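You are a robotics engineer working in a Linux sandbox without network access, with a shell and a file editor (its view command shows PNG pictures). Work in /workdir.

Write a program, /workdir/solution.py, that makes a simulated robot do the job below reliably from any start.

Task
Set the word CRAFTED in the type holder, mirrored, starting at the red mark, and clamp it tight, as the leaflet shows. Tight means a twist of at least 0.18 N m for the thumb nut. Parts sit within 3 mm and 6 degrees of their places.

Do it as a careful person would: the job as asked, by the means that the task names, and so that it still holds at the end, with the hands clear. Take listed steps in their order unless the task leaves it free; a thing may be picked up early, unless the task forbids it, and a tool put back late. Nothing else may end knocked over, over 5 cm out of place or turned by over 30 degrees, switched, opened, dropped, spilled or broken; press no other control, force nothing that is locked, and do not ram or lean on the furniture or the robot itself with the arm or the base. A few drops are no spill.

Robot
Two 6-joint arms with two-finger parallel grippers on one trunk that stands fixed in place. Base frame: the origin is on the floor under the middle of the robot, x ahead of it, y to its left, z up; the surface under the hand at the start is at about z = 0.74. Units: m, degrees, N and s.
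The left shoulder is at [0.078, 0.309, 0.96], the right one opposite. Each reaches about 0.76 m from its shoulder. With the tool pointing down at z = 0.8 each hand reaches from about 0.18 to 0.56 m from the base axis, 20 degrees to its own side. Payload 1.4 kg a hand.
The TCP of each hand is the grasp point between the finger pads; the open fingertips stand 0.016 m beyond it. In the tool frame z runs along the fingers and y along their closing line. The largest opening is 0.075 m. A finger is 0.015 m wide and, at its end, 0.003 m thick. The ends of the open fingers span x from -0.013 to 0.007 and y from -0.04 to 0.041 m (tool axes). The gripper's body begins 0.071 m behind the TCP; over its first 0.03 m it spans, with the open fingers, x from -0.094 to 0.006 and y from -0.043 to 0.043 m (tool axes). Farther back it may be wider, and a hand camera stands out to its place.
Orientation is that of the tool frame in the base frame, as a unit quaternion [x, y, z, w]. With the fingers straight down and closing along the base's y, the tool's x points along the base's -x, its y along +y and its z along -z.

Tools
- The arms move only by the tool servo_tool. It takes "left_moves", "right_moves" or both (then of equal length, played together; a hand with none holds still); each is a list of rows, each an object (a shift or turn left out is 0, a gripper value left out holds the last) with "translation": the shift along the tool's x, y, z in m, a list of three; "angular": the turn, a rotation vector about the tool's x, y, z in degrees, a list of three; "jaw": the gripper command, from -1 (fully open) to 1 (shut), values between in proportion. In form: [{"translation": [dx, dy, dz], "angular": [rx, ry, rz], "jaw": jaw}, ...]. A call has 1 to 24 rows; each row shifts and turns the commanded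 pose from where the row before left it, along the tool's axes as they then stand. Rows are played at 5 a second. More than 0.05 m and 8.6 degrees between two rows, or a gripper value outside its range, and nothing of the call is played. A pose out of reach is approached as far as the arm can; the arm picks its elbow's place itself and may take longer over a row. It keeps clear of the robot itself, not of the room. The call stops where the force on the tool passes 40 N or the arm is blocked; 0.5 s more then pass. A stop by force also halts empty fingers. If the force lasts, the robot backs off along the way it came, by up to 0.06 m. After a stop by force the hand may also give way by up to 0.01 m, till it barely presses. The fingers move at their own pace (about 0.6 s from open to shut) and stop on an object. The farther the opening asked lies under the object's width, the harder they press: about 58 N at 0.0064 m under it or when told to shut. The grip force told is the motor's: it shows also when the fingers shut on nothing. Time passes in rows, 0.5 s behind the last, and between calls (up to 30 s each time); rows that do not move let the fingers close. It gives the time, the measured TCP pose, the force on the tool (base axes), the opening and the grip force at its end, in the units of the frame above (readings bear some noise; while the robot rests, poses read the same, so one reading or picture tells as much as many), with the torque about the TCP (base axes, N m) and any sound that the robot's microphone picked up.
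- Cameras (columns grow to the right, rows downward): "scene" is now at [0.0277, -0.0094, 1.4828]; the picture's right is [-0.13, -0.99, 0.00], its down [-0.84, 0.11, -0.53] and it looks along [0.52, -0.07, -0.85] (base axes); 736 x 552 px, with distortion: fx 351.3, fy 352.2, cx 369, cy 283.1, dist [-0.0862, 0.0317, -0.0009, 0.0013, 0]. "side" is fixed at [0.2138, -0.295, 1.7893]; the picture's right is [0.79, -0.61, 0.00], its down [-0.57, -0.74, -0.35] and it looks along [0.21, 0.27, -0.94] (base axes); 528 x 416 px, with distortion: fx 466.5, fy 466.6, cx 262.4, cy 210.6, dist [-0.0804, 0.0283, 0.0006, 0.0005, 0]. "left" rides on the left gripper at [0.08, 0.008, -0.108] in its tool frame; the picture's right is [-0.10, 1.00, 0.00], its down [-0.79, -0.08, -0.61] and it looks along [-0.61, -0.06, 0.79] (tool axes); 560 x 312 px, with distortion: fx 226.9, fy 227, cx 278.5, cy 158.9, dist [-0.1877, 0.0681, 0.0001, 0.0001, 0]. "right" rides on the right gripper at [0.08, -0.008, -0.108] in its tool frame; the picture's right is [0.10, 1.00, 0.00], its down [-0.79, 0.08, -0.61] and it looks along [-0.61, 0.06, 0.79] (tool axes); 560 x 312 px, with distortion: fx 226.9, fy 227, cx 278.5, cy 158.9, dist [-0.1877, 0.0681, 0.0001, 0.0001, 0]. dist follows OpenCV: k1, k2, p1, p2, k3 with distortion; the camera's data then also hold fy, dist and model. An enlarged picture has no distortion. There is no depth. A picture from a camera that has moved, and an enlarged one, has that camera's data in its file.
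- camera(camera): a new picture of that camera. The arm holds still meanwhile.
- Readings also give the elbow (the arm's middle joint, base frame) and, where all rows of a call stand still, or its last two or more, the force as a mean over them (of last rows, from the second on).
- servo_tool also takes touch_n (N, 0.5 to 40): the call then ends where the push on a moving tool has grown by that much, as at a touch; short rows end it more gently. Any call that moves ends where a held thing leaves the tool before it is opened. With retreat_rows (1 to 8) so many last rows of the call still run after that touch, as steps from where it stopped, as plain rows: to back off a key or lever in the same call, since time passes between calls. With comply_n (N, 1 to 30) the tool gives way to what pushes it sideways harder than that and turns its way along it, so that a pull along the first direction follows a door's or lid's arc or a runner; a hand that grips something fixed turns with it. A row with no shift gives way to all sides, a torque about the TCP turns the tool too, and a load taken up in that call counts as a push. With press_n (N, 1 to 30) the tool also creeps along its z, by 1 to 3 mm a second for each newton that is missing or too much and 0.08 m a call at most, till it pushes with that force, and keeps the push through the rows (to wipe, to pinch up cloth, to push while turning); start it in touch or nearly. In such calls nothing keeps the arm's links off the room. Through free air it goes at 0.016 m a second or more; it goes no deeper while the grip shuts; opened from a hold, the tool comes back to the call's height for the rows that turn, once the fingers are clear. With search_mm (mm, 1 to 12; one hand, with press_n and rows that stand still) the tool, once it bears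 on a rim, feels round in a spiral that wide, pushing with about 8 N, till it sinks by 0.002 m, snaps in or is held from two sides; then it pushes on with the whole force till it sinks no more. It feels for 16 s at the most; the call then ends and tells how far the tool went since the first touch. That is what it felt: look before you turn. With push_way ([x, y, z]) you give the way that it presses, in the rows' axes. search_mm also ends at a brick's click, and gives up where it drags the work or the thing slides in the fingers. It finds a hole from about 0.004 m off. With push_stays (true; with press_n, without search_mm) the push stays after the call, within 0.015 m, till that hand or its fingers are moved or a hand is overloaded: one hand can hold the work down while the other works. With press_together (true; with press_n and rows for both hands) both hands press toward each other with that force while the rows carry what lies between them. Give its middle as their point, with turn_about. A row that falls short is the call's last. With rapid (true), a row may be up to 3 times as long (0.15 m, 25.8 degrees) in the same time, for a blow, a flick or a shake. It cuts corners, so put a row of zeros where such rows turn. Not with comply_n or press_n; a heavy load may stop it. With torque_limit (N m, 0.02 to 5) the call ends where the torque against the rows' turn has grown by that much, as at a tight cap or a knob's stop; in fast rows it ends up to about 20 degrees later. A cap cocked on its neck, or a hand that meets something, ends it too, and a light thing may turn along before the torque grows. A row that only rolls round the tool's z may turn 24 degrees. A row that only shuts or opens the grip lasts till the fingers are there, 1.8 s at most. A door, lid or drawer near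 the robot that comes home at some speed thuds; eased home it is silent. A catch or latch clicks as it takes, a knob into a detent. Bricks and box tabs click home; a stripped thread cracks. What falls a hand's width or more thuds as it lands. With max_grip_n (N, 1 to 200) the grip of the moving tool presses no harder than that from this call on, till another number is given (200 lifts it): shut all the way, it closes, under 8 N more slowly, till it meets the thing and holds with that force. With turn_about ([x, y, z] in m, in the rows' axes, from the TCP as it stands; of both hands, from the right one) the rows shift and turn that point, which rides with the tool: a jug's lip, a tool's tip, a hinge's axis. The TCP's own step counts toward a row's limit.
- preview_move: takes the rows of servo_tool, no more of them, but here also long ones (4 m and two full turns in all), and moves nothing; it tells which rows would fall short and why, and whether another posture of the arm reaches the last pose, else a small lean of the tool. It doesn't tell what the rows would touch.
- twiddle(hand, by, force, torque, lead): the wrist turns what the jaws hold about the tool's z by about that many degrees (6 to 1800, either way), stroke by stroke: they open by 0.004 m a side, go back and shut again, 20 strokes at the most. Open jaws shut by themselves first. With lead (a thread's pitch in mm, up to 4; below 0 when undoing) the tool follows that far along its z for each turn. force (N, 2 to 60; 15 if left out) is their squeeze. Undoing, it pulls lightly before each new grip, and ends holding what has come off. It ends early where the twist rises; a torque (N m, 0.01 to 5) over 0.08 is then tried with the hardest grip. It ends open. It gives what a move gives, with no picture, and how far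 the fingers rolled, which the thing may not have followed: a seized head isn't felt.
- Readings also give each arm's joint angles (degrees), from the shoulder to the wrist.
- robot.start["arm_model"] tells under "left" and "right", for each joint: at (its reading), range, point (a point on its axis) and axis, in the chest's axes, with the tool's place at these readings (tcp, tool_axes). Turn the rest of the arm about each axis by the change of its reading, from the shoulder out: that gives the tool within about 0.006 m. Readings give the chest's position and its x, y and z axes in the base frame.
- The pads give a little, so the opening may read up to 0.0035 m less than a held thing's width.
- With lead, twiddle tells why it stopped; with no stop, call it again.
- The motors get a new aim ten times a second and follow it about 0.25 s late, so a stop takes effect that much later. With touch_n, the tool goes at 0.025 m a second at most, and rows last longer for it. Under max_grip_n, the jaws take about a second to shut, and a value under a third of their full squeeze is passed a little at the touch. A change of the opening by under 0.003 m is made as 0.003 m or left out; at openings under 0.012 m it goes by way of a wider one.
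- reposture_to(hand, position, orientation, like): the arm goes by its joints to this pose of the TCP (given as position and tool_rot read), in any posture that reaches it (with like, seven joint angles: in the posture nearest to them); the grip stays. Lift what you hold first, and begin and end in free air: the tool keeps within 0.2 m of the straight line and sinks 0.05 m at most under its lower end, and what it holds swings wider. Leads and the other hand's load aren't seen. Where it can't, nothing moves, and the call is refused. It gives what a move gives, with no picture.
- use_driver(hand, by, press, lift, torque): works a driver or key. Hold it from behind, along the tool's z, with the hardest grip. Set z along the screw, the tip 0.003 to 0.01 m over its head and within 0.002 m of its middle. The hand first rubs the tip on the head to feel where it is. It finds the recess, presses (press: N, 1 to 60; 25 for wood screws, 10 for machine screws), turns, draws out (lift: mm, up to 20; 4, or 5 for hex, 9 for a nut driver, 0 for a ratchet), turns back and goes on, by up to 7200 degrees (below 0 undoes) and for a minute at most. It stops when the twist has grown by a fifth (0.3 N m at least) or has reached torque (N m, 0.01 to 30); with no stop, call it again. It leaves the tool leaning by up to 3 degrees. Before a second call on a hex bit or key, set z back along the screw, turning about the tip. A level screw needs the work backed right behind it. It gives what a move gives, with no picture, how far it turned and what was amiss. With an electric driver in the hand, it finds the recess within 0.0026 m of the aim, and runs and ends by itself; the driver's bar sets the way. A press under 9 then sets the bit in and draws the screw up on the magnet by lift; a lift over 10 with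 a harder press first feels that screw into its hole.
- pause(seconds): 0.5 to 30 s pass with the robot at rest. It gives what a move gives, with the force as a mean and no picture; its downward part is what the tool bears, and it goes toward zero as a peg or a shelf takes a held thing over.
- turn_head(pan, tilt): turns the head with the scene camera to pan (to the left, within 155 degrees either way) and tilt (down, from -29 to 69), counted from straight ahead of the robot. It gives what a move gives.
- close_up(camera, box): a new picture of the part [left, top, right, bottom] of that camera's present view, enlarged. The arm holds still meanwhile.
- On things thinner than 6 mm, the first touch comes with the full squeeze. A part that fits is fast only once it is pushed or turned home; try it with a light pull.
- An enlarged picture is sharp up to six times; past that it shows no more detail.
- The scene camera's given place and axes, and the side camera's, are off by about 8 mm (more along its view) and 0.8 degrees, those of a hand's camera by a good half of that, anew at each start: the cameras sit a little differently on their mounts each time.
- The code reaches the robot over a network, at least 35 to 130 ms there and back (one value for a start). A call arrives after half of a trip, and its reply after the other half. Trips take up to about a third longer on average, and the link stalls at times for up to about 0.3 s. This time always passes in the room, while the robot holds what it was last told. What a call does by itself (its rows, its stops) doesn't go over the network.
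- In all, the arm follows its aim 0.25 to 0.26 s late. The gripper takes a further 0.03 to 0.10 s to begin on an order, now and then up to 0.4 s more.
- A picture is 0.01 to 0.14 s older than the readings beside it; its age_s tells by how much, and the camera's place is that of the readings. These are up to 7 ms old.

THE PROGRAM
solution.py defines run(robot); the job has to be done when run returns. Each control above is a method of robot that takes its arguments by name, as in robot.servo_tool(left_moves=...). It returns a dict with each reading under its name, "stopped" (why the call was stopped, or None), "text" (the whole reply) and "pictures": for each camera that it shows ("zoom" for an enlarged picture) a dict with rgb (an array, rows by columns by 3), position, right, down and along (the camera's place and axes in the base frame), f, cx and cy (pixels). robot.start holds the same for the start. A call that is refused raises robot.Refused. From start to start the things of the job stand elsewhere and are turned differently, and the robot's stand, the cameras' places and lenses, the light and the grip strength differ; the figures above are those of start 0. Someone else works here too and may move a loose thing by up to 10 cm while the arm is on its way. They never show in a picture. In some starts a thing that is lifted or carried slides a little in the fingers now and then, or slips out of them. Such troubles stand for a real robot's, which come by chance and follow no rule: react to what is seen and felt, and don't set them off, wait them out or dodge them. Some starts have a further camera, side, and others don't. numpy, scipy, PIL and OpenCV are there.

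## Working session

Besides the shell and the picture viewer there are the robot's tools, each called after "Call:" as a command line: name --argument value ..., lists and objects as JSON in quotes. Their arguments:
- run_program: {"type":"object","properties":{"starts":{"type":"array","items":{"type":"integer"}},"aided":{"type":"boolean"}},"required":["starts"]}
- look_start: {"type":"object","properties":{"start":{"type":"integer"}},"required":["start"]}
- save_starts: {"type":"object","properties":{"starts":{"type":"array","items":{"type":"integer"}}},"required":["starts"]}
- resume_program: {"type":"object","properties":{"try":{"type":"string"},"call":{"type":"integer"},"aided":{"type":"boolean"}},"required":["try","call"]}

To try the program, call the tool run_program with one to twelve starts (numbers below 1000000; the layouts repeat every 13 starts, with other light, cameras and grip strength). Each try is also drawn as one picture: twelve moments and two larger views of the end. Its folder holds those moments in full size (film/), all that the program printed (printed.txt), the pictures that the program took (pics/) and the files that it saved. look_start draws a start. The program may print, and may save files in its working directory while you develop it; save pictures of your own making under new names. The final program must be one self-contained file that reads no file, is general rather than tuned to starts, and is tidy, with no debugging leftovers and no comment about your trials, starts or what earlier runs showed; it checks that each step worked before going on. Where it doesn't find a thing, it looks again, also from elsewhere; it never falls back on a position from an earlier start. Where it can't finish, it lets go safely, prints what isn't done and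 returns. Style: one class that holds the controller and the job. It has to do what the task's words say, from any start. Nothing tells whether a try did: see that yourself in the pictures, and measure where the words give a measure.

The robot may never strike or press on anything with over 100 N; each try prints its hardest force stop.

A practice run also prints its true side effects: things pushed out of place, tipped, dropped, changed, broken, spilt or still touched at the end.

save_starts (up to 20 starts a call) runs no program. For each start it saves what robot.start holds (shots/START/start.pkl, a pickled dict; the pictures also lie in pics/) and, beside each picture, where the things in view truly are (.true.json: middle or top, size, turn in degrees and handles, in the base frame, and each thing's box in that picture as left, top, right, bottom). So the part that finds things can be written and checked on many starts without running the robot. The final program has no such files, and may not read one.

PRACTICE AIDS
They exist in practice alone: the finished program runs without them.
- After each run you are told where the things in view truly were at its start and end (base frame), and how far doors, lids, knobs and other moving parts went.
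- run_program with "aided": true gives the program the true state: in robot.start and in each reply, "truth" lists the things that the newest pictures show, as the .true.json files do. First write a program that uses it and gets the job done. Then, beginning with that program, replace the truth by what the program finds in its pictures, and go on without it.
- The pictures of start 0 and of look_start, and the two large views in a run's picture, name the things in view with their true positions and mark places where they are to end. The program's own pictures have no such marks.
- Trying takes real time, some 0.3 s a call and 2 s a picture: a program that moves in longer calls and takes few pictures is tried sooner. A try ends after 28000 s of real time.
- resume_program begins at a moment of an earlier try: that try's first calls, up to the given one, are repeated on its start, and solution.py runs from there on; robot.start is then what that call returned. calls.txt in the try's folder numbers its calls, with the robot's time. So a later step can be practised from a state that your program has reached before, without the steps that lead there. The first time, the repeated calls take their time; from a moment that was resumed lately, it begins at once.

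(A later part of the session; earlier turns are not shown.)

```bash
cd /workdir && ls && wc -l src/*.py && cat mk.sh && cat exp.py && df -h . && cat src/a_geom.py
```

```text
__pycache__
all.py
arm.pkl
base0.py
dev.py
exp.py
gl.pkl
he.pkl
kin0.py
m1.py
m2.py
m3.py
m4.py
m5.py
m6.py
m7.py
m8.py
m9.py
mk.sh
mont.py
pics
plot.py
runs
shots
solution.py
src
start0
t1.py
t2.py
t3.py
t4.py
t5.py
t6.py
t7.py
t_plan.py
t_survey.py
tru.py
v1.py
v2.py
v3.py
v4.py
v5.py
vw.py
   305 src/a_geom.py
   107 src/b_parts.py
   177 src/c_find.py
   196 src/d_arm.py
   301 src/e_job.py
   275 src/f_survey.py
   111 src/g_plan.py
   313 src/h_hands.py
   119 src/z_dev.py
  1904 total
#!/bin/sh
cat src/[a-y]_*.py src/z_dev.py ${1:-exp.py} > solution.py
python3 -m py_compile solution.py


def run(robot):
    J = Dev(robot)
    J.survey()
    arm = J.arms[0]
    J.calibrate(arm)
    q = lifted(arm.base, np.array([-30, 60.1, 53.2, 45.6, -26, 56]), 0.05)
    J.travel(arm, q)
    arm.lag = np.array([0.35, 1.7, 0.1, 1.1, 1.0, 0.7])
    top = lifted(arm.base, q, 0.036) - APPROACH * BACK_OFF; middle = lifted(arm.base, q, 0.021)
    first = [top - APPROACH * 0.2, top] + between(top, middle, 5)
    V = {"now": first + between(middle, q, 5), "straight": [top - APPROACH * 0.2, top] + between(top, q, 12)}
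    log = []
    def rec(tag):
        v = J.zoom(arm.name, J.tool(arm) @ arm.eye, middle_of(J.holder), 1.6)
        f = locate(v, holder_shape(), J.holder.T, spread_of(0.01, 3), [(finger_shape(round(arm.opening / MM, 1)), J.tool(arm))], 0.01)
        log.append(dict(tag=tag, goal=arm.goal, read=arm.read, joints=J.reply["left_joint angles"], elbow=J.reply["left_elbow"], tool=J.tool(arm), seen=J.holder.T @ inv(f.T) @ J.tool(arm), support=f.support, aim=arm.aim))
    for name, path in V.items():
        for k in range(10):
            J.move(arm, J.upwards(arm, 0.036) + path); rec(name)
    for k in range(4):
        J.call("pause", seconds=0.5); rec("pause")
    for k in range(4):
        J.play(arm, [{}]); rec("zero")
    for k in range(12):
        J.move(arm, [arm.goal + [0, 0.15, 0, 0, 0, 0]]); rec("shoulder")
    pickle.dump(log, open("log.pkl", "wb"))
Filesystem      Size  Used Avail Use% Mounted on
/dev/vda        252G  4.2G   77G   6% /
from contextlib import suppress
from functools import cache, lru_cache
from types import SimpleNamespace as Record

import cv2
import numpy as np
from numpy.lib.stride_tricks import sliding_window_view
from scipy.linalg import block_diag
from scipy.ndimage import gaussian_filter1d
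from scipy.spatial import ConvexHull
from scipy.spatial.transform import Rotation

MM = 0.001
UP = np.array([0.0, 0.0, 1.0])


# ---------------------------------------------------------------- poses

def pose(p=(0, 0, 0), R=None):
    T = np.eye(4)
    T[:3, 3] = p
    if R is not None:
        T[:3, :3] = R
    return T


def turn(axis, degrees):
    axis = np.eye(3)["xyz".index(axis)] if isinstance(axis, str) else unit(axis)
    return Rotation.from_rotvec(axis * np.radians(degrees)).as_matrix()


def flat(p, yaw):
    return pose(p, turn("z", yaw))


def inv(T):
    return pose(-T[:3, :3].T @ T[:3, 3], T[:3, :3].T)


def apply(T, points):
    return np.asarray(points, float) @ T[:3, :3].T + T[:3, 3]


def shifted(T, by):
    return pose(by) @ T


def unit(v):
    v = np.asarray(v, float)
    return v / np.maximum(np.linalg.norm(v, axis=-1, keepdims=True), 1e-12)


def wrap(degrees, period=360.0):
    return (degrees + period / 2) % period - period / 2


def heading(v):
    return float(np.degrees(np.arctan2(v[1], v[0])))


def yaw_of(T):
    return heading(T[:3, 0])


def lean_of(T):
    return float(np.degrees(np.arccos(np.clip(T[2, 2], -1, 1))))


def rotvec(R):
    return Rotation.from_matrix(R).as_rotvec()


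def gap(A, B):
    """Shift (m) and turn (rad), in the base axes, that lead from pose A to pose B."""
    return np.r_[B[:3, 3] - A[:3, 3], rotvec(B[:3, :3] @ A[:3, :3].T)]


def nudged(T, twist):
    return pose(T[:3, 3] + twist[:3], Rotation.from_rotvec(twist[3:]).as_matrix() @ T[:3, :3])


def apart(A, B):
    """Distance in the table's plane between two poses or points."""
    a, b = (np.asarray(v)[:2, 3] if np.ndim(v) == 2 else np.asarray(v)[:2] for v in (A, B))
    return float(np.linalg.norm(a - b))


# ---------------------------------------------------------------- shapes

def slab(x0, x1, y0, y1, z):
    return [(x, y, z) for x in (x0, x1) for y in (y0, y1)]


def box(x0, x1, y0, y1, z0, z1):
    return slab(x0, x1, y0, y1, z0) + slab(x0, x1, y0, y1, z1)


def ring(x, y, z, r, n=24):
    return [(x + r * np.cos(a), y + r * np.sin(a), z) for a in np.arange(n) * 2 * np.pi / n]


def loop(points):
    return [(p, q) for p, q in zip(points, list(points[1:]) + [points[0]])]


def planes_of(corners):
    return np.unique(ConvexHull(np.array(corners, float)).equations.round(6), axis=0) * [1, 1, 1, MM]


def shape(solids, marks=(), step=1.0, tones=None, creases=True, veils=()):
    """A rigid thing made of convex solids (corner lists, mm), with points sampled on its edges.

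    Marks are further lines on its surface, veils are solids that only hide what lies behind them.
    Solids of one tone show no edge where they are flush.
    """
    lines = []
    for corners in solids:
        hull = ConvexHull(np.array(corners, float))
        for i, others in enumerate(hull.neighbors):
            for k, j in enumerate(others):
                if i < j and hull.equations[i, :3] @ hull.equations[j, :3] < 0.9999:
                    lines.append((*hull.points[np.delete(hull.simplices[i], k)], False))
    lines += [(np.array(p, float), np.array(q, float), True) for p, q in marks]
    points, tangents, marked = [], [], []
    for p, q, mark in lines:
        n = int(round(np.linalg.norm(q - p) / step + 0.2 * mark))
        points += [p + (q - p) * (i + 0.5) / n for i in range(n)]
        tangents += [unit(q - p)] * n
        marked += [mark] * n
    hulls = [planes_of(corners) for corners in [*solids, *veils]]
    corners = np.concatenate([np.array(c, float) for c in [*solids, *veils]]) * MM
    return Record(hulls=hulls, tones=tones or [0] * len(hulls), corners=corners, creases=creases,
                  points=np.array(points) * MM, tangents=np.array(tangents), marked=np.array(marked))


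def joined(parts):
    """One shape out of several (shape, pose) parts."""
    hulls = [planes @ inv(T) for form, T in parts for planes in form.hulls]
    tones = [tone + 10 * k for k, (form, _) in enumerate(parts) for tone in form.tones]
    columns = zip(*[(apply(T, form.corners), apply(T, form.points), form.tangents @ T[:3, :3].T, form.marked) for form, T in parts])
    corners, points, tangents, marked = map(np.concatenate, columns)
    return Record(hulls=hulls, tones=tones, corners=corners, creases=True, points=points, tangents=tangents, marked=marked)


def cast(form, T, origin, rays, margin=0.0):
    """Distance, surface normal and tone where each ray first meets the shape."""
    origin, rays = apply(inv(T), origin), rays @ T[:3, :3]
    depth, normal, tone = np.full(len(rays), np.inf), np.zeros((len(rays), 3)), np.full(len(rays), -1)
    for planes, colour in zip(form.hulls, form.tones):
        slope = rays @ planes[:, :3].T
        slope[np.abs(slope) < 1e-9] = 1e-9
        t = -(planes[:, :3] @ origin + planes[:, 3] - margin) / slope
        entries = np.where(slope < 0, t, -np.inf)
        enter, leave = entries.max(1), np.where(slope > 0, t, np.inf).min(1)
        hit = (enter < leave) & (enter > 0) & (enter < depth)
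        depth[hit], normal[hit], tone[hit] = enter[hit], planes[entries.argmax(1)[hit], :3], colour
    return depth, normal, tone


# ---------------------------------------------------------------- pictures

def camera_pose(picture):
    axes = np.column_stack([picture[k] for k in ("right", "down", "along")])
    return pose(picture["position"], Rotation.from_matrix(axes).as_matrix())


def view_of(picture, T):
    """An enlarged picture (no distortion) taken from camera pose T."""
    rgb = np.asarray(picture["rgb"], np.float32)
    soft = cv2.GaussianBlur(np.sqrt(rgb + 6), (0, 0), 0.9)
    gx, gy = (cv2.Sobel(soft, cv2.CV_32F, *order, scale=0.125) for order in ((1, 0), (0, 1)))
    grain = float(np.median(np.sqrt((gx ** 2).sum(2))))
    return Record(rgb=rgb, soft=soft, gx=gx, gy=gy, grain=grain, T=T, f=float(picture["f"]),
                  centre=np.array([picture["cx"], picture["cy"]], float), size=np.array(rgb.shape[1::-1]))


def project(view, points):
    local = apply(inv(view.T), points)
    return view.centre + view.f * local[..., :2] / np.maximum(local[..., 2:], 0.01)


def rays_of(view, pixels):
    xy = (np.asarray(pixels, float) - view.centre) / view.f
    return unit(np.concatenate([xy, np.ones_like(xy[..., :1])], -1)) @ view.T[:3, :3].T


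def on_plane(view, pixels, z):
    rays = rays_of(view, pixels)
    return view.T[:3, 3] + rays * (z - view.T[2, 3]) / rays[..., 2:]


def inside(view, pixels, border=2):
    return np.all((pixels > border) & (pixels < view.size - 1 - border), -1)


def sample(image, pixels):
    grid = np.asarray(pixels, np.float32)
    flat_grid = grid.reshape(len(grid), -1, 2)
    values = cv2.remap(image, flat_grid[..., 0], flat_grid[..., 1], cv2.INTER_LINEAR, borderMode=cv2.BORDER_REPLICATE)
    return values.reshape(grid.shape[:-1] + image.shape[2:])


def edge_pixels(view, T, points, tangents):
    """Pixels of a shape's edge points, and the edges' normals in the picture."""
    world = apply(T, points)
    pixels = project(view, world)
    along = unit(project(view, world + 1e-4 * tangents @ T[:3, :3].T) - pixels)
    return world, pixels, along[:, ::-1] * [-1, 1]


def visible_edges(view, form, T, covers=()):
    """Indices of the edge points that show in the view; covers are (shape, pose) pairs that may hide them."""
    world, pixels, normals = edge_pixels(view, T, form.points, form.tangents)
    keep = np.flatnonzero(inside(view, pixels, 4) & (apply(inv(view.T), world)[:, 2] > 0.03))
    eye = view.T[:3, 3]
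    pixels, normals, distance = pixels[keep], normals[keep], np.linalg.norm(world[keep] - eye, axis=1)
    straight = rays_of(view, pixels)
    shows = cast(form, T, eye, straight, -0.03 * MM)[0] > distance - 0.3 * MM
    for other, place in covers:
        shows &= cast(other, place, eye, straight, 0.6 * MM)[0] > distance - 2 * MM
    (d1, n1, t1), (d2, n2, t2) = (cast(form, T, eye, rays_of(view, pixels + s * normals)) for s in (-0.6, 0.6))
    step = np.abs(np.minimum(d1, 9) - np.minimum(d2, 9)) > 1.5 * MM + 6 * distance / view.f
    differs = (t1 != t2) | form.creases & (((n1 * n2).sum(1) < 0.87) & (t1 >= 0) | step)
    return keep[shows & (differs | form.marked[keep])]


def edge_strength(view, pixels, normals):
    """From 0 to 1: how clearly the picture has an edge of that direction at each pixel."""
    gx, gy = sample(view.gx, pixels), sample(view.gy, pixels)
    nx, ny = (normals[:, k].reshape((-1,) + (1,) * (gx.ndim - 1)) for k in (0, 1))
    across, along = ((gx * nx + gy * ny) ** 2).sum(-1), ((gy * nx - gx * ny) ** 2).sum(-1)
    return across / (across + 6 * along + (3.5 * view.grain + 0.04) ** 2) * inside(view, pixels, 1)


def best_shift(view, form, T, covers, reach):
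    """Slide the shape's edges over the picture by up to reach (m); gives the score and the moved pose."""
    chosen = visible_edges(view, form, T, covers)
    if len(chosen) < 12:
        return 0.0, T
    chosen = chosen[::len(chosen) // 250 + 1]
    world, pixels, normals = edge_pixels(view, T, form.points[chosen], form.tangents[chosen])
    scale = np.median(apply(inv(view.T), world)[:, 2]) / view.f
    radius = reach / scale
    offsets = np.linspace(-radius, radius, 2 * min(int(radius / 1.5) + 1, 40) + 1)
    grid = np.stack(np.meshgrid(offsets, offsets), -1)
    score = edge_strength(view, pixels[:, None, None] + grid, normals).mean(0)
    score = cv2.GaussianBlur(score.astype(np.float32), (0, 0), 0.8) * (1 - 0.08 * (grid ** 2).sum(-1) / radius ** 2)
    best = np.unravel_index(score.argmax(), score.shape)
    return float(score[best]), shifted(T, view.T[:3, :2] @ grid[best] * scale)


def edge_offsets(view, pixels, normals, reach):
    """For each edge point, how far along its normal the picture's edge lies, and how clear it is."""
    steps = np.arange(-reach - 1, reach + 1.1, 0.5)
    along = normals[:, ::-1] * [1, -1]
    line = pixels[:, None] + normals[:, None] * steps[:, None]
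    profile = sum(sample(view.soft, line + k * along[:, None]) for k in (-2, 0, 2)) / 3
    slope = np.linalg.norm(gaussian_filter1d(profile, 0.8, axis=1, order=1, mode="nearest"), axis=2) * 2
    clear = slope ** 2 / (slope ** 2 + (2.5 * view.grain + 0.03) ** 2)
    peak = (slope[:, 1:-1] >= slope[:, :-2]) & (slope[:, 1:-1] > slope[:, 2:])
    merit = peak * (clear * slope ** 0.3)[:, 1:-1] * np.exp(-0.5 * (steps[1:-1] / (0.6 * reach)) ** 2)
    rows, best = np.arange(len(pixels)), merit.argmax(1) + 1
    before, at, after = (slope[rows, best + k] for k in (-1, 0, 1))
    fine = np.clip(0.5 * (before - after) / np.minimum(before - 2 * at + after, -1e-9), -1, 1)
    return steps[best] + 0.5 * fine, clear[rows, best] * (merit.max(1) > 0)


def refine(sights, T, prior, spread, covers=(), reaches=(8, 6, 4, 3, 2, 2)):
    """Fit a rigid group to the edges in pictures; each sight is a view and its (shape, pose in the group) parts.

    prior is the expected pose and spread its uncertainty: a 6 x 6 covariance of gap(prior, T).
    """
    stiffness = np.linalg.inv(spread)
    support, count, information = 0.0, 0, stiffness
    for round_, reach in enumerate(reaches):
        if round_ % 3 == 0:
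            chosen = [(view, form, place, visible_edges(view, form, T @ place, list(covers) + [
                (other, T @ at) for other, at in parts if at is not place])) for view, parts in sights for form, place in parts]
        rows, offsets, weights = [], [], []
        for view, form, place, index in chosen:
            if len(index):
                world, pixels, normals = edge_pixels(view, T @ place, form.points[index], form.tangents[index])
                offset, clear = edge_offsets(view, pixels, normals, reach)
                depth = apply(inv(view.T), world)[:, 2:]
                pull = np.c_[normals * view.f, -((pixels - view.centre) * normals).sum(1)] / depth @ view.T[:3, :3].T
                rows.append(np.c_[pull, np.cross(world - T[:3, 3], pull)])
                offsets.append(offset)
                weights.append(clear)
        if not rows:
            break
        J, offset, clear = np.concatenate(rows), np.concatenate(offsets), np.concatenate(weights)
        twist, back = np.zeros(6), gap(T, prior)
        for scale in (1.0, 0.6, 0.4, 0.3, 0.3):
            weight = clear / (1 + ((offset - J @ twist) / (scale * reach)) ** 2) ** 2
            weight *= min(1.0, 150 / len(offset)) / (0.35 * reach) ** 2
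            information = J.T @ (J * weight[:, None]) + stiffness
            twist = np.linalg.solve(information, J.T @ (weight * offset) + stiffness @ back)
        T = nudged(T, twist)
        support, count = float((clear * np.exp(-0.5 * ((offset - J @ twist) / 0.8) ** 2)).mean()), len(offset)
    return Record(T=T, support=support, count=count, spread=np.linalg.inv(information))


def spread_of(shift, degrees):
    """Covariance of a pose from its uncertainty in place (m) and in turn, each one number or one for each base axis."""
    return np.diag(np.r_[np.broadcast_to(shift, 3), np.radians(np.broadcast_to(degrees, 3))] ** 2)
```

```bash
cd /workdir && cat src/b_parts.py src/c_find.py
```

```text
# ---------------------------------------------------------------- the parts (mm)

TABLE = 0.74
BOARD, RAILS = 0.006, 0.008
WORD = "CRAFTED"
SPACER = "spacer"
ROW = [*WORD, SPACER]
WIDTHS = {"C": 14.7, "R": 15.1, "A": 16.7, "F": 12.1, "T": 14.3, "E": 12.6, "D": 15.8, "P": 13.4, "G": 16.1,
          SPACER: 12.0, "brass": 14.5}
HOLDER_END, HOLDER_TOP, SLOT_END, SLOT_FLOOR, STUD_AT, STUD_TOP = 115.15, 21.5, 58.1, 10.0, 97.2, 36.0
PLATE_SEAT, PLATE_TOP, THREAD_START, NUT_HEIGHT = 22.0, 26.0, 32.0, 11.0


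def bend(x, y, rx, ry, start, end, n=9):
    """Points on a slightly squared ellipse."""
    angles = np.radians(np.linspace(start, end, n))
    c, s = np.cos(angles), np.sin(angles)
    r = (np.abs(c) ** 2.25 + np.abs(s) ** 2.25) ** (-1 / 2.25)
    return list(zip(x + rx * r * c, y + ry * r * s))


def glyph_outlines():
    """The raised faces as they look from above: mirrored. Outlines run anticlockwise, holes clockwise."""
    return {
        "C": [bend(-0.1, 0, 6.2, 6.4, -155, 151, 24) + bend(-0.3, 0, 3.5, 4.3, 146, -150, 18)],
        "G": [bend(0, 0, 7, 6.4, -145, 154, 24) + bend(-0.1, 0, 4.1, 4.3, 150, -135, 18)
              + [(-4.1, -1.8), (-0.6, -1.8), (-0.6, 0.3), (-6.8, 0.3), (-6.8, -3.7)]],
        "R": [[(6.35, -6.3), (6.35, 6.3)] + bend(-1, 2.6, 4.7, 3.7, 90, 248) + [(-6.3, -6.3), (-3, -6.3), (0.3, -1.45), (3.45, -1.45), (3.45, -6.3)],
              [(3.45, 4.15), (3.45, 0.6)] + bend(-0.3, 2.4, 2.4, 1.78, 270, 90, 7)],
        "P": [[(5.5, -6.3), (5.5, 6.3)] + bend(-0.6, 2.22, 4.9, 4.08, 90, 270) + [(2.65, -1.85), (2.65, -6.3)],
              [(2.65, 4.2), (2.65, 0.2)] + bend(-0.1, 2.2, 2.6, 2, 270, 90, 7)],
        "D": [[(6.7, -6.3), (6.7, 6.3)] + bend(0.9, 0, 7.6, 6.3, 90, 270, 13),
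              [(3.85, 4.2), (3.85, -4.2)] + bend(0.9, 0, 4.6, 4.2, 270, 90, 11)],
        "A": [[(7.1, -6.3), (1.7, 6.3), (-1.7, 6.3), (-7.1, -6.3), (-4.2, -6.3), (-2.95, -3.1), (2.95, -3.1), (4.2, -6.3)],
              [(2.2, -1.1), (-2.2, -1.1), (0, 4.3)]],
        "F": [[(4.9, -6.3), (4.9, 6.3), (-4.9, 6.3), (-4.9, 4.2), (2.05, 4.2), (2.05, 0.4), (-4.7, 0.4), (-4.7, -1.7), (2.05, -1.7), (2.05, -6.3)]],
        "E": [[(5.15, -6.3), (5.15, 6.3), (-4.8, 6.3), (-4.8, 4.2), (2.45, 4.2), (2.45, 1.15), (-4.3, 1.15), (-4.3, -0.95), (2.45, -0.95),
               (2.45, -4.2), (-5.15, -4.2), (-5.15, -6.3)]],
        "T": [[(1.45, -6.3), (1.45, 4.2), (5.9, 4.2), (5.9, 6.3), (-5.9, 6.3), (-5.9, 4.2), (-1.45, 4.2), (-1.45, -6.3)]],
    }


GLYPHS = glyph_outlines()


def packed(name):
    """A piece's pose in the holder when the row is pushed up to the red mark."""
    before = sum(WIDTHS[other] for other in ROW[:ROW.index(name)])
    return pose(np.array([SLOT_END - before - WIDTHS[name] / 2, 0, SLOT_FLOOR]) * MM)


@cache
def piece_shape(name, width=None):
    """A letter or the spacer: x along the row, y away from the reader, z up from its foot."""
    x, top = (width or WIDTHS[name]) / 2, 25.0 if name == SPACER else 27.0
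    foot = slab(1 - x, x - 1, -9, 9, 0) + box(-x, x, -10, 10, 1, 12)
    body = box(-x, x, -8, 8, 12, top - 0.8) + slab(0.8 - x, x - 0.8, -7.2, 7.2, top)
    outlines = GLYPHS.get(name, [])
    marks = [line for outline in outlines for line in loop([(u, v, 30) for u, v in outline])]
    veils = [] if name == SPACER else [box(1.4 - x, x - 1.4, -6.2, 6.2, top, 29.6)]
    return shape([foot, body], marks, 0.7, veils=veils)


@cache
def holder_shape():
    """x runs along the slot towards the red mark."""
    solids = [box(-HOLDER_END, HOLDER_END, -30, 30, 2, SLOT_FLOOR)]
    for s in (-1, 1):
        section = ((10.3, SLOT_FLOOR), (10.3, HOLDER_TOP - 1), (11.3, HOLDER_TOP), (30, HOLDER_TOP), (30, SLOT_FLOOR))
        solids += [box(s * SLOT_END, s * HOLDER_END, -30, 30, SLOT_FLOOR, HOLDER_TOP),
                   [(x, s * y, z) for x in (-SLOT_END, SLOT_END) for y, z in section]]
    studs = [ring(x, 0, HOLDER_TOP, 3, 16) + ring(x, 0, STUD_TOP - 0.6, 3, 16) + ring(x, 0, STUD_TOP, 2.4, 16) for x in (-STUD_AT, STUD_AT)]
    seams = loop([(x * HOLDER_END, y * 30, SLOT_FLOOR + 0.4) for x, y in ((-1, -1), (1, -1), (1, 1), (-1, 1))])
    return shape(solids + studs + [box(44, 62, -32, -20.6, 2, 22.6)], seams, 1.5, [0] * 5 + [1, 1, 2])


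@cache
def plate_shape():
    solids = [box(-58.9, 58.9, s * 8.85, s * 19, 0.15, 3.85) for s in (-1, 1)]
    outline = [(58.9, -19), (58.9, 19)] + bend(106.7, 13.5, 5.5, 5.5, 0, 90, 5) + bend(106.7, -13.5, 5.5, 5.5, -90, 0, 5)
    solids += [[(s * x, y, z) for x, y in outline for z in (0.15, 3.85)] for s in (-1, 1)]
    return shape(solids, loop(ring(STUD_AT, 0, 3.9, 3.4, 20)) + loop(ring(-STUD_AT, 0, 3.9, 3.4, 20)), 1.5)


@cache
def nut_shape():
    rings = [ring(0, 0, z, r, 48) for z, r in ((0, 12.4), (0.8, 13.2), (NUT_HEIGHT - 0.8, 13.2), (NUT_HEIGHT, 12.4))]
    return shape([sum(rings, [])], loop(ring(0, 0, NUT_HEIGHT, 4.05, 24)))


@lru_cache(64)
def finger_shape(opening):
    """Both fingers in the tool frame; only their outline near the tips is used for fitting."""
    solids = []
    for s in (-1, 1):
        def section(x, z, inner, outer):
            return [(x, s * (opening / 2 + y), z) for y in (inner, outer)]
        tip = section(4.8, 15, 0.1, 3.1) + section(0, 16.5, 0.1, 3.1) + section(-9.8, 11.65, 0.1, 3.1)
        middle = section(-28.6, -13.7, 0.35, 7.5) + section(6.5, -13.7, 0.35, 7.5)
        root = section(6.5, -30, 4.3, 14.5) + section(-50, -30, 4.3, 14.5)
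        solids += [tip + middle, middle + root, root + section(6.5, -71, 5, 25) + section(-90, -71, 5, 25)]
    form = shape(solids, step=0.7, creases=False)
    near = form.points[:, 2] > -29 * MM
    form.points, form.tangents, form.marked = form.points[near], form.tangents[near], form.marked[near]
    return form


# ---------------------------------------------------------------- finding things in the head's pictures

PATCH = 0.5 * MM
FACE_ANGLES = np.arange(0, 360, 6)
STANCES = {"upright": np.eye(3), "side": turn("y", 90), "front": turn("y", 98) @ turn("z", 90), "head": turn("y", 180)}
LYING = ("side", "front")


def thing(name, form, T, stance="upright", doubt=spread_of([0.0015, 0.0015, 0.0007], [0.2, 0.2, 2.5]), support=0.0):
    """Something in the room. doubt is the covariance of its pose, tried lists the names that were found not to fit it."""
    return Record(identity=object(), name=name, form=form, T=T, stance=stance, doubt=doubt, support=support, sure=False, tried=[])


def kinds_of(name):
    """The ways in which a thing may rest, as (name, shape, stance). A letter that doesn't stand is just a brass piece of its width."""
    if name == "nut":
        return [(name, nut_shape(), stance) for stance in ("upright", "side")]
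    fallen = ("brass", piece_shape("brass", WIDTHS[name])) if name in GLYPHS else (name, piece_shape(name))
    return [(name, piece_shape(name), "upright")] + [(*fallen, stance) for stance in (*LYING, "head")]


def block(name, outline, height, slant=(0, 0)):
    """An obstacle over an outline on the table (m); its top may be shifted by slant."""
    corners = [(*(p + np.multiply(k, slant)), TABLE + k * height) for p in outline for k in (0, 1)]
    corners = np.array(corners) / MM
    return thing(name, Record(hulls=[planes_of(corners)], tones=[0], corners=corners * MM), pose())


def middle_of(item):
    corners = item.form.corners
    return apply(item.T, (corners.min(0) + corners.max(0)) / 2)


def resting(form, stance, place, yaw):
    """The pose of a shape that rests with its middle over a place on the ground."""
    R = turn("z", yaw) @ stance
    middle = R @ (form.corners.min(0) + form.corners.max(0)) / 2
    return pose([place[0] - middle[0], place[1] - middle[1], place[2] - (form.corners @ R[2]).min()], R)


def materials(view, cloth):
    """Masks of what the picture shows, told by each pixel's colour beside that of the table's cloth."""
    level = np.log(cv2.GaussianBlur(view.rgb, (0, 0), 0.7) + 4) - np.log(cloth + 4)
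    warm, cold = level[..., 0] - level[..., 1], level[..., 2] - level[..., 1]
    red = (warm > 0.65) & (cold > -0.35)
    return Record(green=(warm < 0.09) & (np.abs(cold) < 0.09), red=red, brass=(cold < -0.42) & ~red,
                  wood=(warm > 0.2) & (cold < -0.04) & (cold > -0.42) & ~red,
                  grey=(warm + cold > 0.15) & (cold > 0.03) & ~red, light=level[..., 1])


def morph(mask, operation, size):
    return cv2.morphologyEx(mask.astype(np.uint8), operation, cv2.getStructuringElement(cv2.MORPH_ELLIPSE, (size, size))) > 0


def blobs(mask, least=1):
    """The pixel lists of a mask's connected parts, the largest first."""
    count, labels, stats, _ = cv2.connectedComponentsWithStats(mask.astype(np.uint8))
    order = sorted(range(1, count), key=lambda k: -stats[k, 4])
    return [np.argwhere(labels == k)[:, ::-1].astype(float) for k in order if stats[k, 4] >= least]


def filled(view, pixels, margin=0):
    """The mask of the convex hull of some pixels, widened by margin."""
    mask = np.zeros(view.rgb.shape[:2], np.uint8)
    cv2.fillConvexPoly(mask, cv2.convexHull(np.round(np.clip(pixels, -9000, 9000)).astype(np.int32)), 1)
    return morph(mask, cv2.MORPH_DILATE, 2 * margin + 1)


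def silhouette(view, item, margin=0):
    return filled(view, project(view, apply(item.T, item.form.corners)), margin)


def oblong(view, pixels, z):
    """Middle, direction of the long side, length and corners of the rectangle around pixels at height z."""
    rectangle = cv2.minAreaRect((on_plane(view, pixels, z)[:, :2] / MM).astype(np.float32))
    middle, (a, b), angle = rectangle
    return Record(middle=np.array(middle) * MM, yaw=angle + 90 * (b > a), length=max(a, b) * MM, width=min(a, b) * MM,
                  corners=cv2.boxPoints(rectangle).astype(float) * MM)


def fit(view, form, T, spread, covers=(), reach=0.0, reaches=(5, 4, 3, 2, 2)):
    """Fit one shape to one picture, after a search within reach (m) if one is given."""
    start = best_shift(view, form, T, covers, reach)[1] if reach else T
    return refine([(view, [(form, pose())])], start, T, spread, covers, reaches)


def slopes(image):
    return np.stack([cv2.Sobel(image, cv2.CV_32F, *order, scale=0.125) for order in ((1, 0), (0, 1))])


@cache
def face_patterns():
    """The brightness slopes of each letter's face at each angle, as rows of unit length."""
    rows = []
    for outlines in GLYPHS.values():
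        for angle in FACE_ANGLES:
            mask = np.zeros((160, 160), np.uint8)
            corners = [np.array(outline) * MM @ turn("z", angle)[:2, :2].T * 4 / PATCH + 79.5 for outline in outlines]
            cv2.fillPoly(mask, [np.round(16 * c).astype(np.int32) for c in corners], 255, shift=4)
            face = cv2.resize(mask, (40, 40), interpolation=cv2.INTER_AREA).astype(np.float32)
            rows.append(unit(slopes(cv2.GaussianBlur(face, (0, 0), 0.8)).ravel()))
    return np.array(rows, np.float32)


def read_face(view, place, z, reach, expected=None):
    """The letter that best matches a face at height z within reach of a place, with its score, middle and yaw."""
    n = int(reach / PATCH)
    steps = (np.arange(-n - 20, n + 20) + 0.5) * PATCH
    x, y = np.meshgrid(place[0] + steps, place[1] + steps)
    soft = sample(view.soft, project(view, np.stack([x, y, np.full_like(x, z)], -1)))
    slope = slopes(soft[..., 1] - 0.3 * soft[..., 2])
    slope /= np.sqrt((slope ** 2).sum(0) + 0.25 ** 2)
    windows = sliding_window_view(slope, (2, 40, 40)).reshape((2 * n + 1) ** 2, -1)
    scores = (face_patterns() @ windows.T).reshape(len(GLYPHS), len(FACE_ANGLES), 2 * n + 1, 2 * n + 1) / 20
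    name, score = max(zip(GLYPHS, scores), key=lambda pair: pair[1].max() + 0.05 * (pair[0] == expected))
    angle, row, column = np.unravel_index(score.argmax(), score.shape)
    return Record(name=name, score=float(score.max()), yaw=FACE_ANGLES[angle], place=np.array(place[:2]) + (np.array([column, row]) - n) * PATCH)


def locate(view, form, T, spread, covers, reach, axis=UP):
    """The best fit of a shape near pose T; where the first try is poor, it is tried turned about an axis, nearer and farther."""
    size = np.ptp(form.corners, axis=0).max()
    swing, depth = min(np.degrees(0.006 / size), 10), unit(T[:3, 3] - view.T[:3, 3]) * reach / 3
    best = None
    for angle, nearer in ((0, 0), (1, 0), (-1, 0), (0, 1), (0, -1), (2, 0), (-2, 0), (1, 1), (-1, 1), (1, -1), (-1, -1)):
        start = nudged(T, np.r_[depth * nearer, np.radians(swing * angle) * np.asarray(axis)])
        start = best_shift(view, form, start, covers, reach)[1]
        found = refine([(view, [(form, pose())])], start, T, spread, covers, (9, 8, 6, 5, 4, 3, 2, 2))
        if best is None or found.support > best.support:
            best = found
        if best.support > 0.66:
            break
    return best


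def cloth_colour(view):
    """The colour of the table's cloth: the median of the greenest pixels."""
    rgb = cv2.GaussianBlur(view.rgb, (0, 0), 2)[::3, ::3].reshape(-1, 3)
    green = np.log((rgb[:, 1] + 4) ** 2 / (rgb[:, 0] + 4) ** 1.5 / (rgb[:, 2] + 4) ** 0.5)
    tint = np.log(rgb[:, 2] + 4) - np.log(rgb[:, 1] + 4)
    chosen = green > np.quantile(green, 0.85) - 0.04
    return np.median(rgb[chosen & (np.abs(tint - np.median(tint[chosen])) < 0.1)], 0)


def sight_of(view, closer):
    """A wide view sorted into materials, with the part that shows the table; closer takes a close view of a point."""
    seen = materials(view, cloth_colour(view))
    table = morph(filled(view, blobs(morph(seen.green, cv2.MORPH_OPEN, 5))[0]), cv2.MORPH_ERODE, 9)
    table &= on_plane(view, np.indices(table.shape)[::-1].transpose(1, 2, 0), TABLE)[..., 0] > 0.25
    return Record(view=view, materials=seen, table=table, closer=closer, close_views=[])


def dark_bars(sight):
    """Rectangles around the long dark things."""
    seen = sight.materials
    dark = morph((seen.red | ~seen.green & ~seen.brass & (seen.light < -0.12)) & sight.table, cv2.MORPH_OPEN, 3)
    bars = [oblong(sight.view, pixels, TABLE + 0.016) for pixels in blobs(dark, 500)]
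    return [bar for bar in bars if 0.19 < bar.length < 0.3]


def close_view(sight, point):
    """A close view that shows the point well inside; a new one is only taken if none does."""
    for view in sight.close_views:
        if inside(view, project(view, point), 0.035 * view.f / np.linalg.norm(point - view.T[:3, 3])):
            return view
    sight.close_views.append(sight.closer(point))
    return sight.close_views[-1]


def differences(before, view):
    """Where a view differs from an earlier one of the same camera pose."""
    if before is None:
        return np.ones(view.rgb.shape[:2], bool)
    change = cv2.GaussianBlur(np.log(view.rgb + 12) - np.log(before.rgb + 12), (0, 0), 1.0)
    return np.abs(change - np.median(change, (0, 1))).max(2) > 0.11
```

```bash
cd /workdir && cat src/d_arm.py
```

```text
# ---------------------------------------------------------------- the arms
# Joints, in degrees: swing, shoulder, elbow, wrist pitch, wrist side, roll.

ARM_BASES = {"left": (0.06, 0.3, 0), "right": (0.06, -0.3, 0)}
SHOULDER_OUT, UPPER_ARM, FOREARM, WRIST, HAND, HAND_OFFSET = 0.02, 0.264, 0.2523, 0.074, 0.1663, 0.044
ELBOW_CROOK = np.radians(13.76)
DOWN = np.diag([-1.0, 1.0, -1.0])

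# Friction and play make a joint's end place depend on the way it came, so exact moves always end in these directions.
APPROACH = np.array([-1, 1, 1, -1, 1, 1])
BACK_OFF = np.array([1.3, 0, 1.5, 0, 1.8, 1.6])
LAG_ON, LAG_BACK = np.array([0.42, 1.5, 0.65, 1.25, 1.2, 0.82]), np.array([0.43, 1.9, 1.25, 1.35, 1.2, 0.9])
PLAY = np.array([0.185, 0, 0, 0, 0.175, 0.12])

# An arm's error: six joint offsets, a shift of its base, and a twist of the tool that holds only near the present posture.
LOCAL_DOUBT = spread_of(0.0025, 0.7)
ARM_DOUBT = block_diag(np.diag([2.0, 2, 2, 2.5, 2.5, 2]) ** 2, np.eye(3) * 0.01 ** 2, LOCAL_DOUBT)


def fk(base, q):
    swing, shoulder, elbow, wrist, side, roll = np.radians(q)
    out, left = np.array([np.cos(swing), np.sin(swing), 0]), np.array([-np.sin(swing), np.cos(swing), 0])
    fore, pitch = shoulder + elbow - ELBOW_CROOK, shoulder + elbow + wrist - np.pi / 2
    ahead, under = np.cos(pitch) * out - np.sin(pitch) * UP, -np.sin(pitch) * out - np.cos(pitch) * UP
    centre = (base + (SHOULDER_OUT + UPPER_ARM * np.sin(shoulder) + FOREARM * np.sin(fore)) * out
              + (UPPER_ARM * np.cos(shoulder) + FOREARM * np.cos(fore)) * UP + WRIST * ahead)
    z, y0 = np.cos(side) * ahead + np.sin(side) * left, np.cos(side) * left - np.sin(side) * ahead
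    x, y = np.cos(roll) * under + np.sin(roll) * y0, np.cos(roll) * y0 - np.sin(roll) * under
    return pose(centre + HAND * z + HAND_OFFSET * x, np.column_stack([x, y, z]))


def ik(base, T):
    """Joints for a pose or an array of poses; out of reach, the elbow comes out straight."""
    x, z = T[..., :3, 0], T[..., :3, 2]
    centre = T[..., :3, 3] - HAND * z - HAND_OFFSET * x - base
    swing = np.arctan2(centre[..., 1], centre[..., 0])
    out = np.stack([np.cos(swing), np.sin(swing), 0 * swing], -1)
    side = np.arcsin(np.clip((z * np.cross(UP, out)).sum(-1), -1, 1))
    pitch = np.arctan2(-z[..., 2], (z * out).sum(-1))
    r = np.hypot(centre[..., 0], centre[..., 1]) - SHOULDER_OUT - WRIST * np.cos(pitch)
    h = centre[..., 2] + WRIST * np.sin(pitch)
    fold = np.arccos(np.clip((r * r + h * h - UPPER_ARM ** 2 - FOREARM ** 2) / (2 * UPPER_ARM * FOREARM), -1, 1))
    shoulder = np.arctan2(r, h) - np.arctan2(FOREARM * np.sin(fold), UPPER_ARM + FOREARM * np.cos(fold))
    elbow = fold + ELBOW_CROOK
    under = -np.sin(pitch)[..., None] * out - np.cos(pitch)[..., None] * UP
    roll = np.arctan2((np.cross(under, x) * z).sum(-1), (under * x).sum(-1))
    return np.degrees(np.stack([swing, shoulder, elbow, pitch - shoulder - elbow + np.pi / 2, side, roll], -1))


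def jacobian(base, q):
    """The tool's twist for a degree of each joint."""
    T = fk(base, q)
    return np.column_stack([gap(T, fk(base, q + 0.01 * joint)) / 0.01 for joint in np.eye(6)])


def lifted(base, q, rise):
    """Joints that put the TCP straight above where q has it, by the shoulder and the wrist alone."""
    q = np.array(q, float)
    goal = fk(base, q)[:3, 3] + rise * UP
    for _ in range(3):
        at = fk(base, q)[:3, 3]
        moves = np.column_stack([fk(base, q + np.eye(6)[k])[:3, 3] - at for k in (1, 3)])
        q[[1, 3]] += np.linalg.lstsq(moves, goal - at, rcond=None)[0]
    q[3] = np.clip(q[3], -84, 84)
    return q


def strain(q):
    """A cost that grows as joints near their limits, and is infinite where they leave no room to work."""
    q = np.asarray(q)
    room = np.stack([q[..., 2] - 26, 150 - q[..., 2], 79 - np.abs(q[..., 3]), 78 - np.abs(q[..., 4]),
                     112 - np.abs(q[..., 5]), q[..., 1] + 25, 75 - np.abs(q[..., 0])], -1)
    cost = np.maximum(1 - room / [25, 10, 10, 15, 15, 10, 10], 0) ** 2 @ [3.5, 1, 1, 1, 1, 1, 1]
    return np.where(room.min(-1) < 0, np.inf, cost)


def between(a, b, count):
    return [a + (b - a) * (i + 1) / count for i in range(count)]


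def rows_to(arm, T):
    """Rows of servo_tool that lead the arm's commanded pose on to T, rounded as finely as the robot takes them."""
    way, rows = gap(arm.aim, T), []
    for left in range(int(max(np.linalg.norm(way[:3]) / 0.048, np.degrees(np.linalg.norm(way[3:])) / 8.4)) + 1, 0, -1):
        step = inv(arm.aim) @ nudged(arm.aim, gap(arm.aim, T) / left)
        shift, spin = step[:3, 3].round(4), np.degrees(rotvec(step[:3, :3])).round(2)
        arm.aim = arm.aim @ pose(shift, Rotation.from_rotvec(np.radians(spin)).as_matrix())
        rows.append({"translation": shift.tolist(), "angular": spin.tolist()})
    return rows


def jaw_for(opening):
    return float(np.clip(1 - opening / 0.038, -1, 1))


@lru_cache(1024)
def hand_turn(yaw, tilt):
    """The tool's axes with its closing line level: pointing down, tipped by tilt towards the heading yaw."""
    return turn("z", yaw) @ turn("y", -tilt) @ DOWN


def finger_face(step):
    """Points (x, z in mm) that fill the side view of a finger up to the gripper's body."""
    outline = np.array([(6.5, -71), (6.5, 8), (4.8, 15), (0, 16.5), (-9.8, 11.65), (-28.6, -13.7), (-94, -71)], np.float32)
    rim = [p + (q - p) * k for p, q in loop(outline) for k in np.arange(0, 1, step / np.linalg.norm(q - p))]
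    grid = [(x, z) for x in np.arange(-30, 7, step) for z in np.arange(-14, 16, step)]
    return np.array(rim + [p for p in grid if cv2.pointPolygonTest(outline, p, False) > 0], float)


PAD = finger_face(1.0) * MM


@lru_cache(64)
def hand_points(opening_mm):
    """Points on the fingers, and on the gripper's body and the camera, in the tool frame."""
    face = finger_face(5.0)
    thickness = np.interp(face[:, 1], [-54, -30, -13.7, 16.5], [24.5, 14.5, 7.5, 3.1])
    fingers = [np.column_stack([face[:, 0], s * (opening_mm / 2 + k * thickness), face[:, 1]]) for s in (-1, 1) for k in (0, 1)]
    body = [(x, y, z) for x, z in ((-94, -71), (-94, -101), (6, -71)) for y in range(-44, 45, 11)]
    camera = [(x, y, z) for x, z in ((69, -116), (80, -108), (91, -99), (100, -110), (108, -122)) for y in range(-24, 25, 12)]
    wrist = [point for z in (-140, -200) for point in ring(-44, 0, z, 40, 8)]
    return np.concatenate(fingers) * MM, np.array(body + camera + wrist) * MM


def clearance(points, obstacles):
    """The least distance from each set of points (last axis but one) to the obstacles, up to 0.03 m."""
    low, high = points.min(-2), points.max(-2)
    least = np.full(points.shape[:-2], 0.03)
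    for item in obstacles:
        corners = apply(item.T, item.form.corners)
        near = np.all((low < corners.max(0) + 0.03) & (high > corners.min(0) - 0.03), -1)
        local = apply(inv(item.T), points[near])
        close = np.all((local > item.form.corners.min(0) - 0.03) & (local < item.form.corners.max(0) + 0.03), -1)
        distance = np.full(close.shape, 0.03)
        distance[close] = np.min([(local[close] @ planes[:, :3].T + planes[:, 3]).max(-1) for planes in item.form.hulls], 0)
        least[near] = np.minimum(least[near], distance.min(-1))
    return least


def grip_pose(place, yaw, tilt, low, high, front=None, back=None):
    """The tool's pose with the fingertips down to height low on a thing that reaches up to high.

    What the pads cover is centred over place; or, along the heading, it ends at front or begins at back from there.
    """
    R = hand_turn(0, tilt)
    ahead, up = PAD @ R[0, [0, 2]], PAD @ R[2, [0, 2]]
    covered = ahead[up - up.min() < high - low]
    shift = front - covered.max() if front is not None else back - covered.min() if back is not None else -covered.mean()
    return flat([place[0], place[1], low - up.min()], yaw) @ pose([shift, 0, 0], R)


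def bearing(item):
    """The heading that a thing's grips are counted from: towards its head if it lies, else its x."""
    return heading(item.T[:3, 2]) if item.stance in LYING else yaw_of(item.T)


def grip_on(item, swivel, tilt):
    """The tool's pose on a thing. Along the row, the pads stay clear of a piece's side that meets its neighbour."""
    corners, yaw = apply(item.T, item.form.corners), bearing(item) + swivel
    foot, top = corners[:, 2].min(), corners[:, 2].max()
    if item.stance in LYING:
        edge = {0: {"back": 0.0135}, 180: {"front": -0.0135}}.get(swivel)
        return grip_pose(item.T[:3, 3] if edge else middle_of(item), yaw, tilt, foot + 0.0035, top, **edge or {})
    if item.name not in WIDTHS:
        return grip_pose(middle_of(item), yaw, tilt, foot + (0.002 if item.name == "nut" else -0.0025), top)
    side = (WIDTHS[item.name] / 2 - 1) * MM
    edge = {0: {"front": side}, 180: {"back": -side}}.get(swivel, {})
    return grip_pose(middle_of(item), yaw, tilt, foot + np.interp(tilt, [45, 55], [0.0143, 0.0193]), min(top, foot + 0.027), **edge)


def width_across(item, tool):
    """The least and the greatest width that the jaws may find on a thing."""
    corners = item.form.corners
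    if item.name in WIDTHS:
        corners = corners[corners[:, 2] > 0.0125] if abs(item.T[:3, 2] @ tool[:3, 1]) < 0.1 else corners
    span = np.ptp(apply(item.T, corners) @ tool[:3, 1])
    square = item.name == "nut" or np.abs(item.T[:3, :3].T @ tool[:3, 1]).max() > 0.985
    doubt = 0.0025 * (item.name == "brass")
    return (span if square else 0.012) - doubt, span + doubt


def hold_on(item, tool):
    """A thing's pose in the tool frame once the pads have centred it and turned it square."""
    middle = middle_of(item)
    across = item.T[:3, np.abs(item.T[:3, :3].T @ tool[:3, 1]).argmax()]
    angle = wrap(heading(tool[:3, 1]) - heading(across), 180) * (item.name != "nut")
    return shifted(inv(tool) @ flat(middle, angle) @ shifted(item.T, -middle), [0, -apply(inv(tool), middle)[1], 0])


def set_down_pose(form, hold, place, yaw, tilt):
    """The tool's pose that rests a held shape on the table at a place."""
    tool = pose(R=hand_turn(yaw, tilt))
    corners = apply(tool @ hold, form.corners)
    return shifted(tool, [*(place - corners.mean(0)[:2]), TABLE - corners[:, 2].min()])
```

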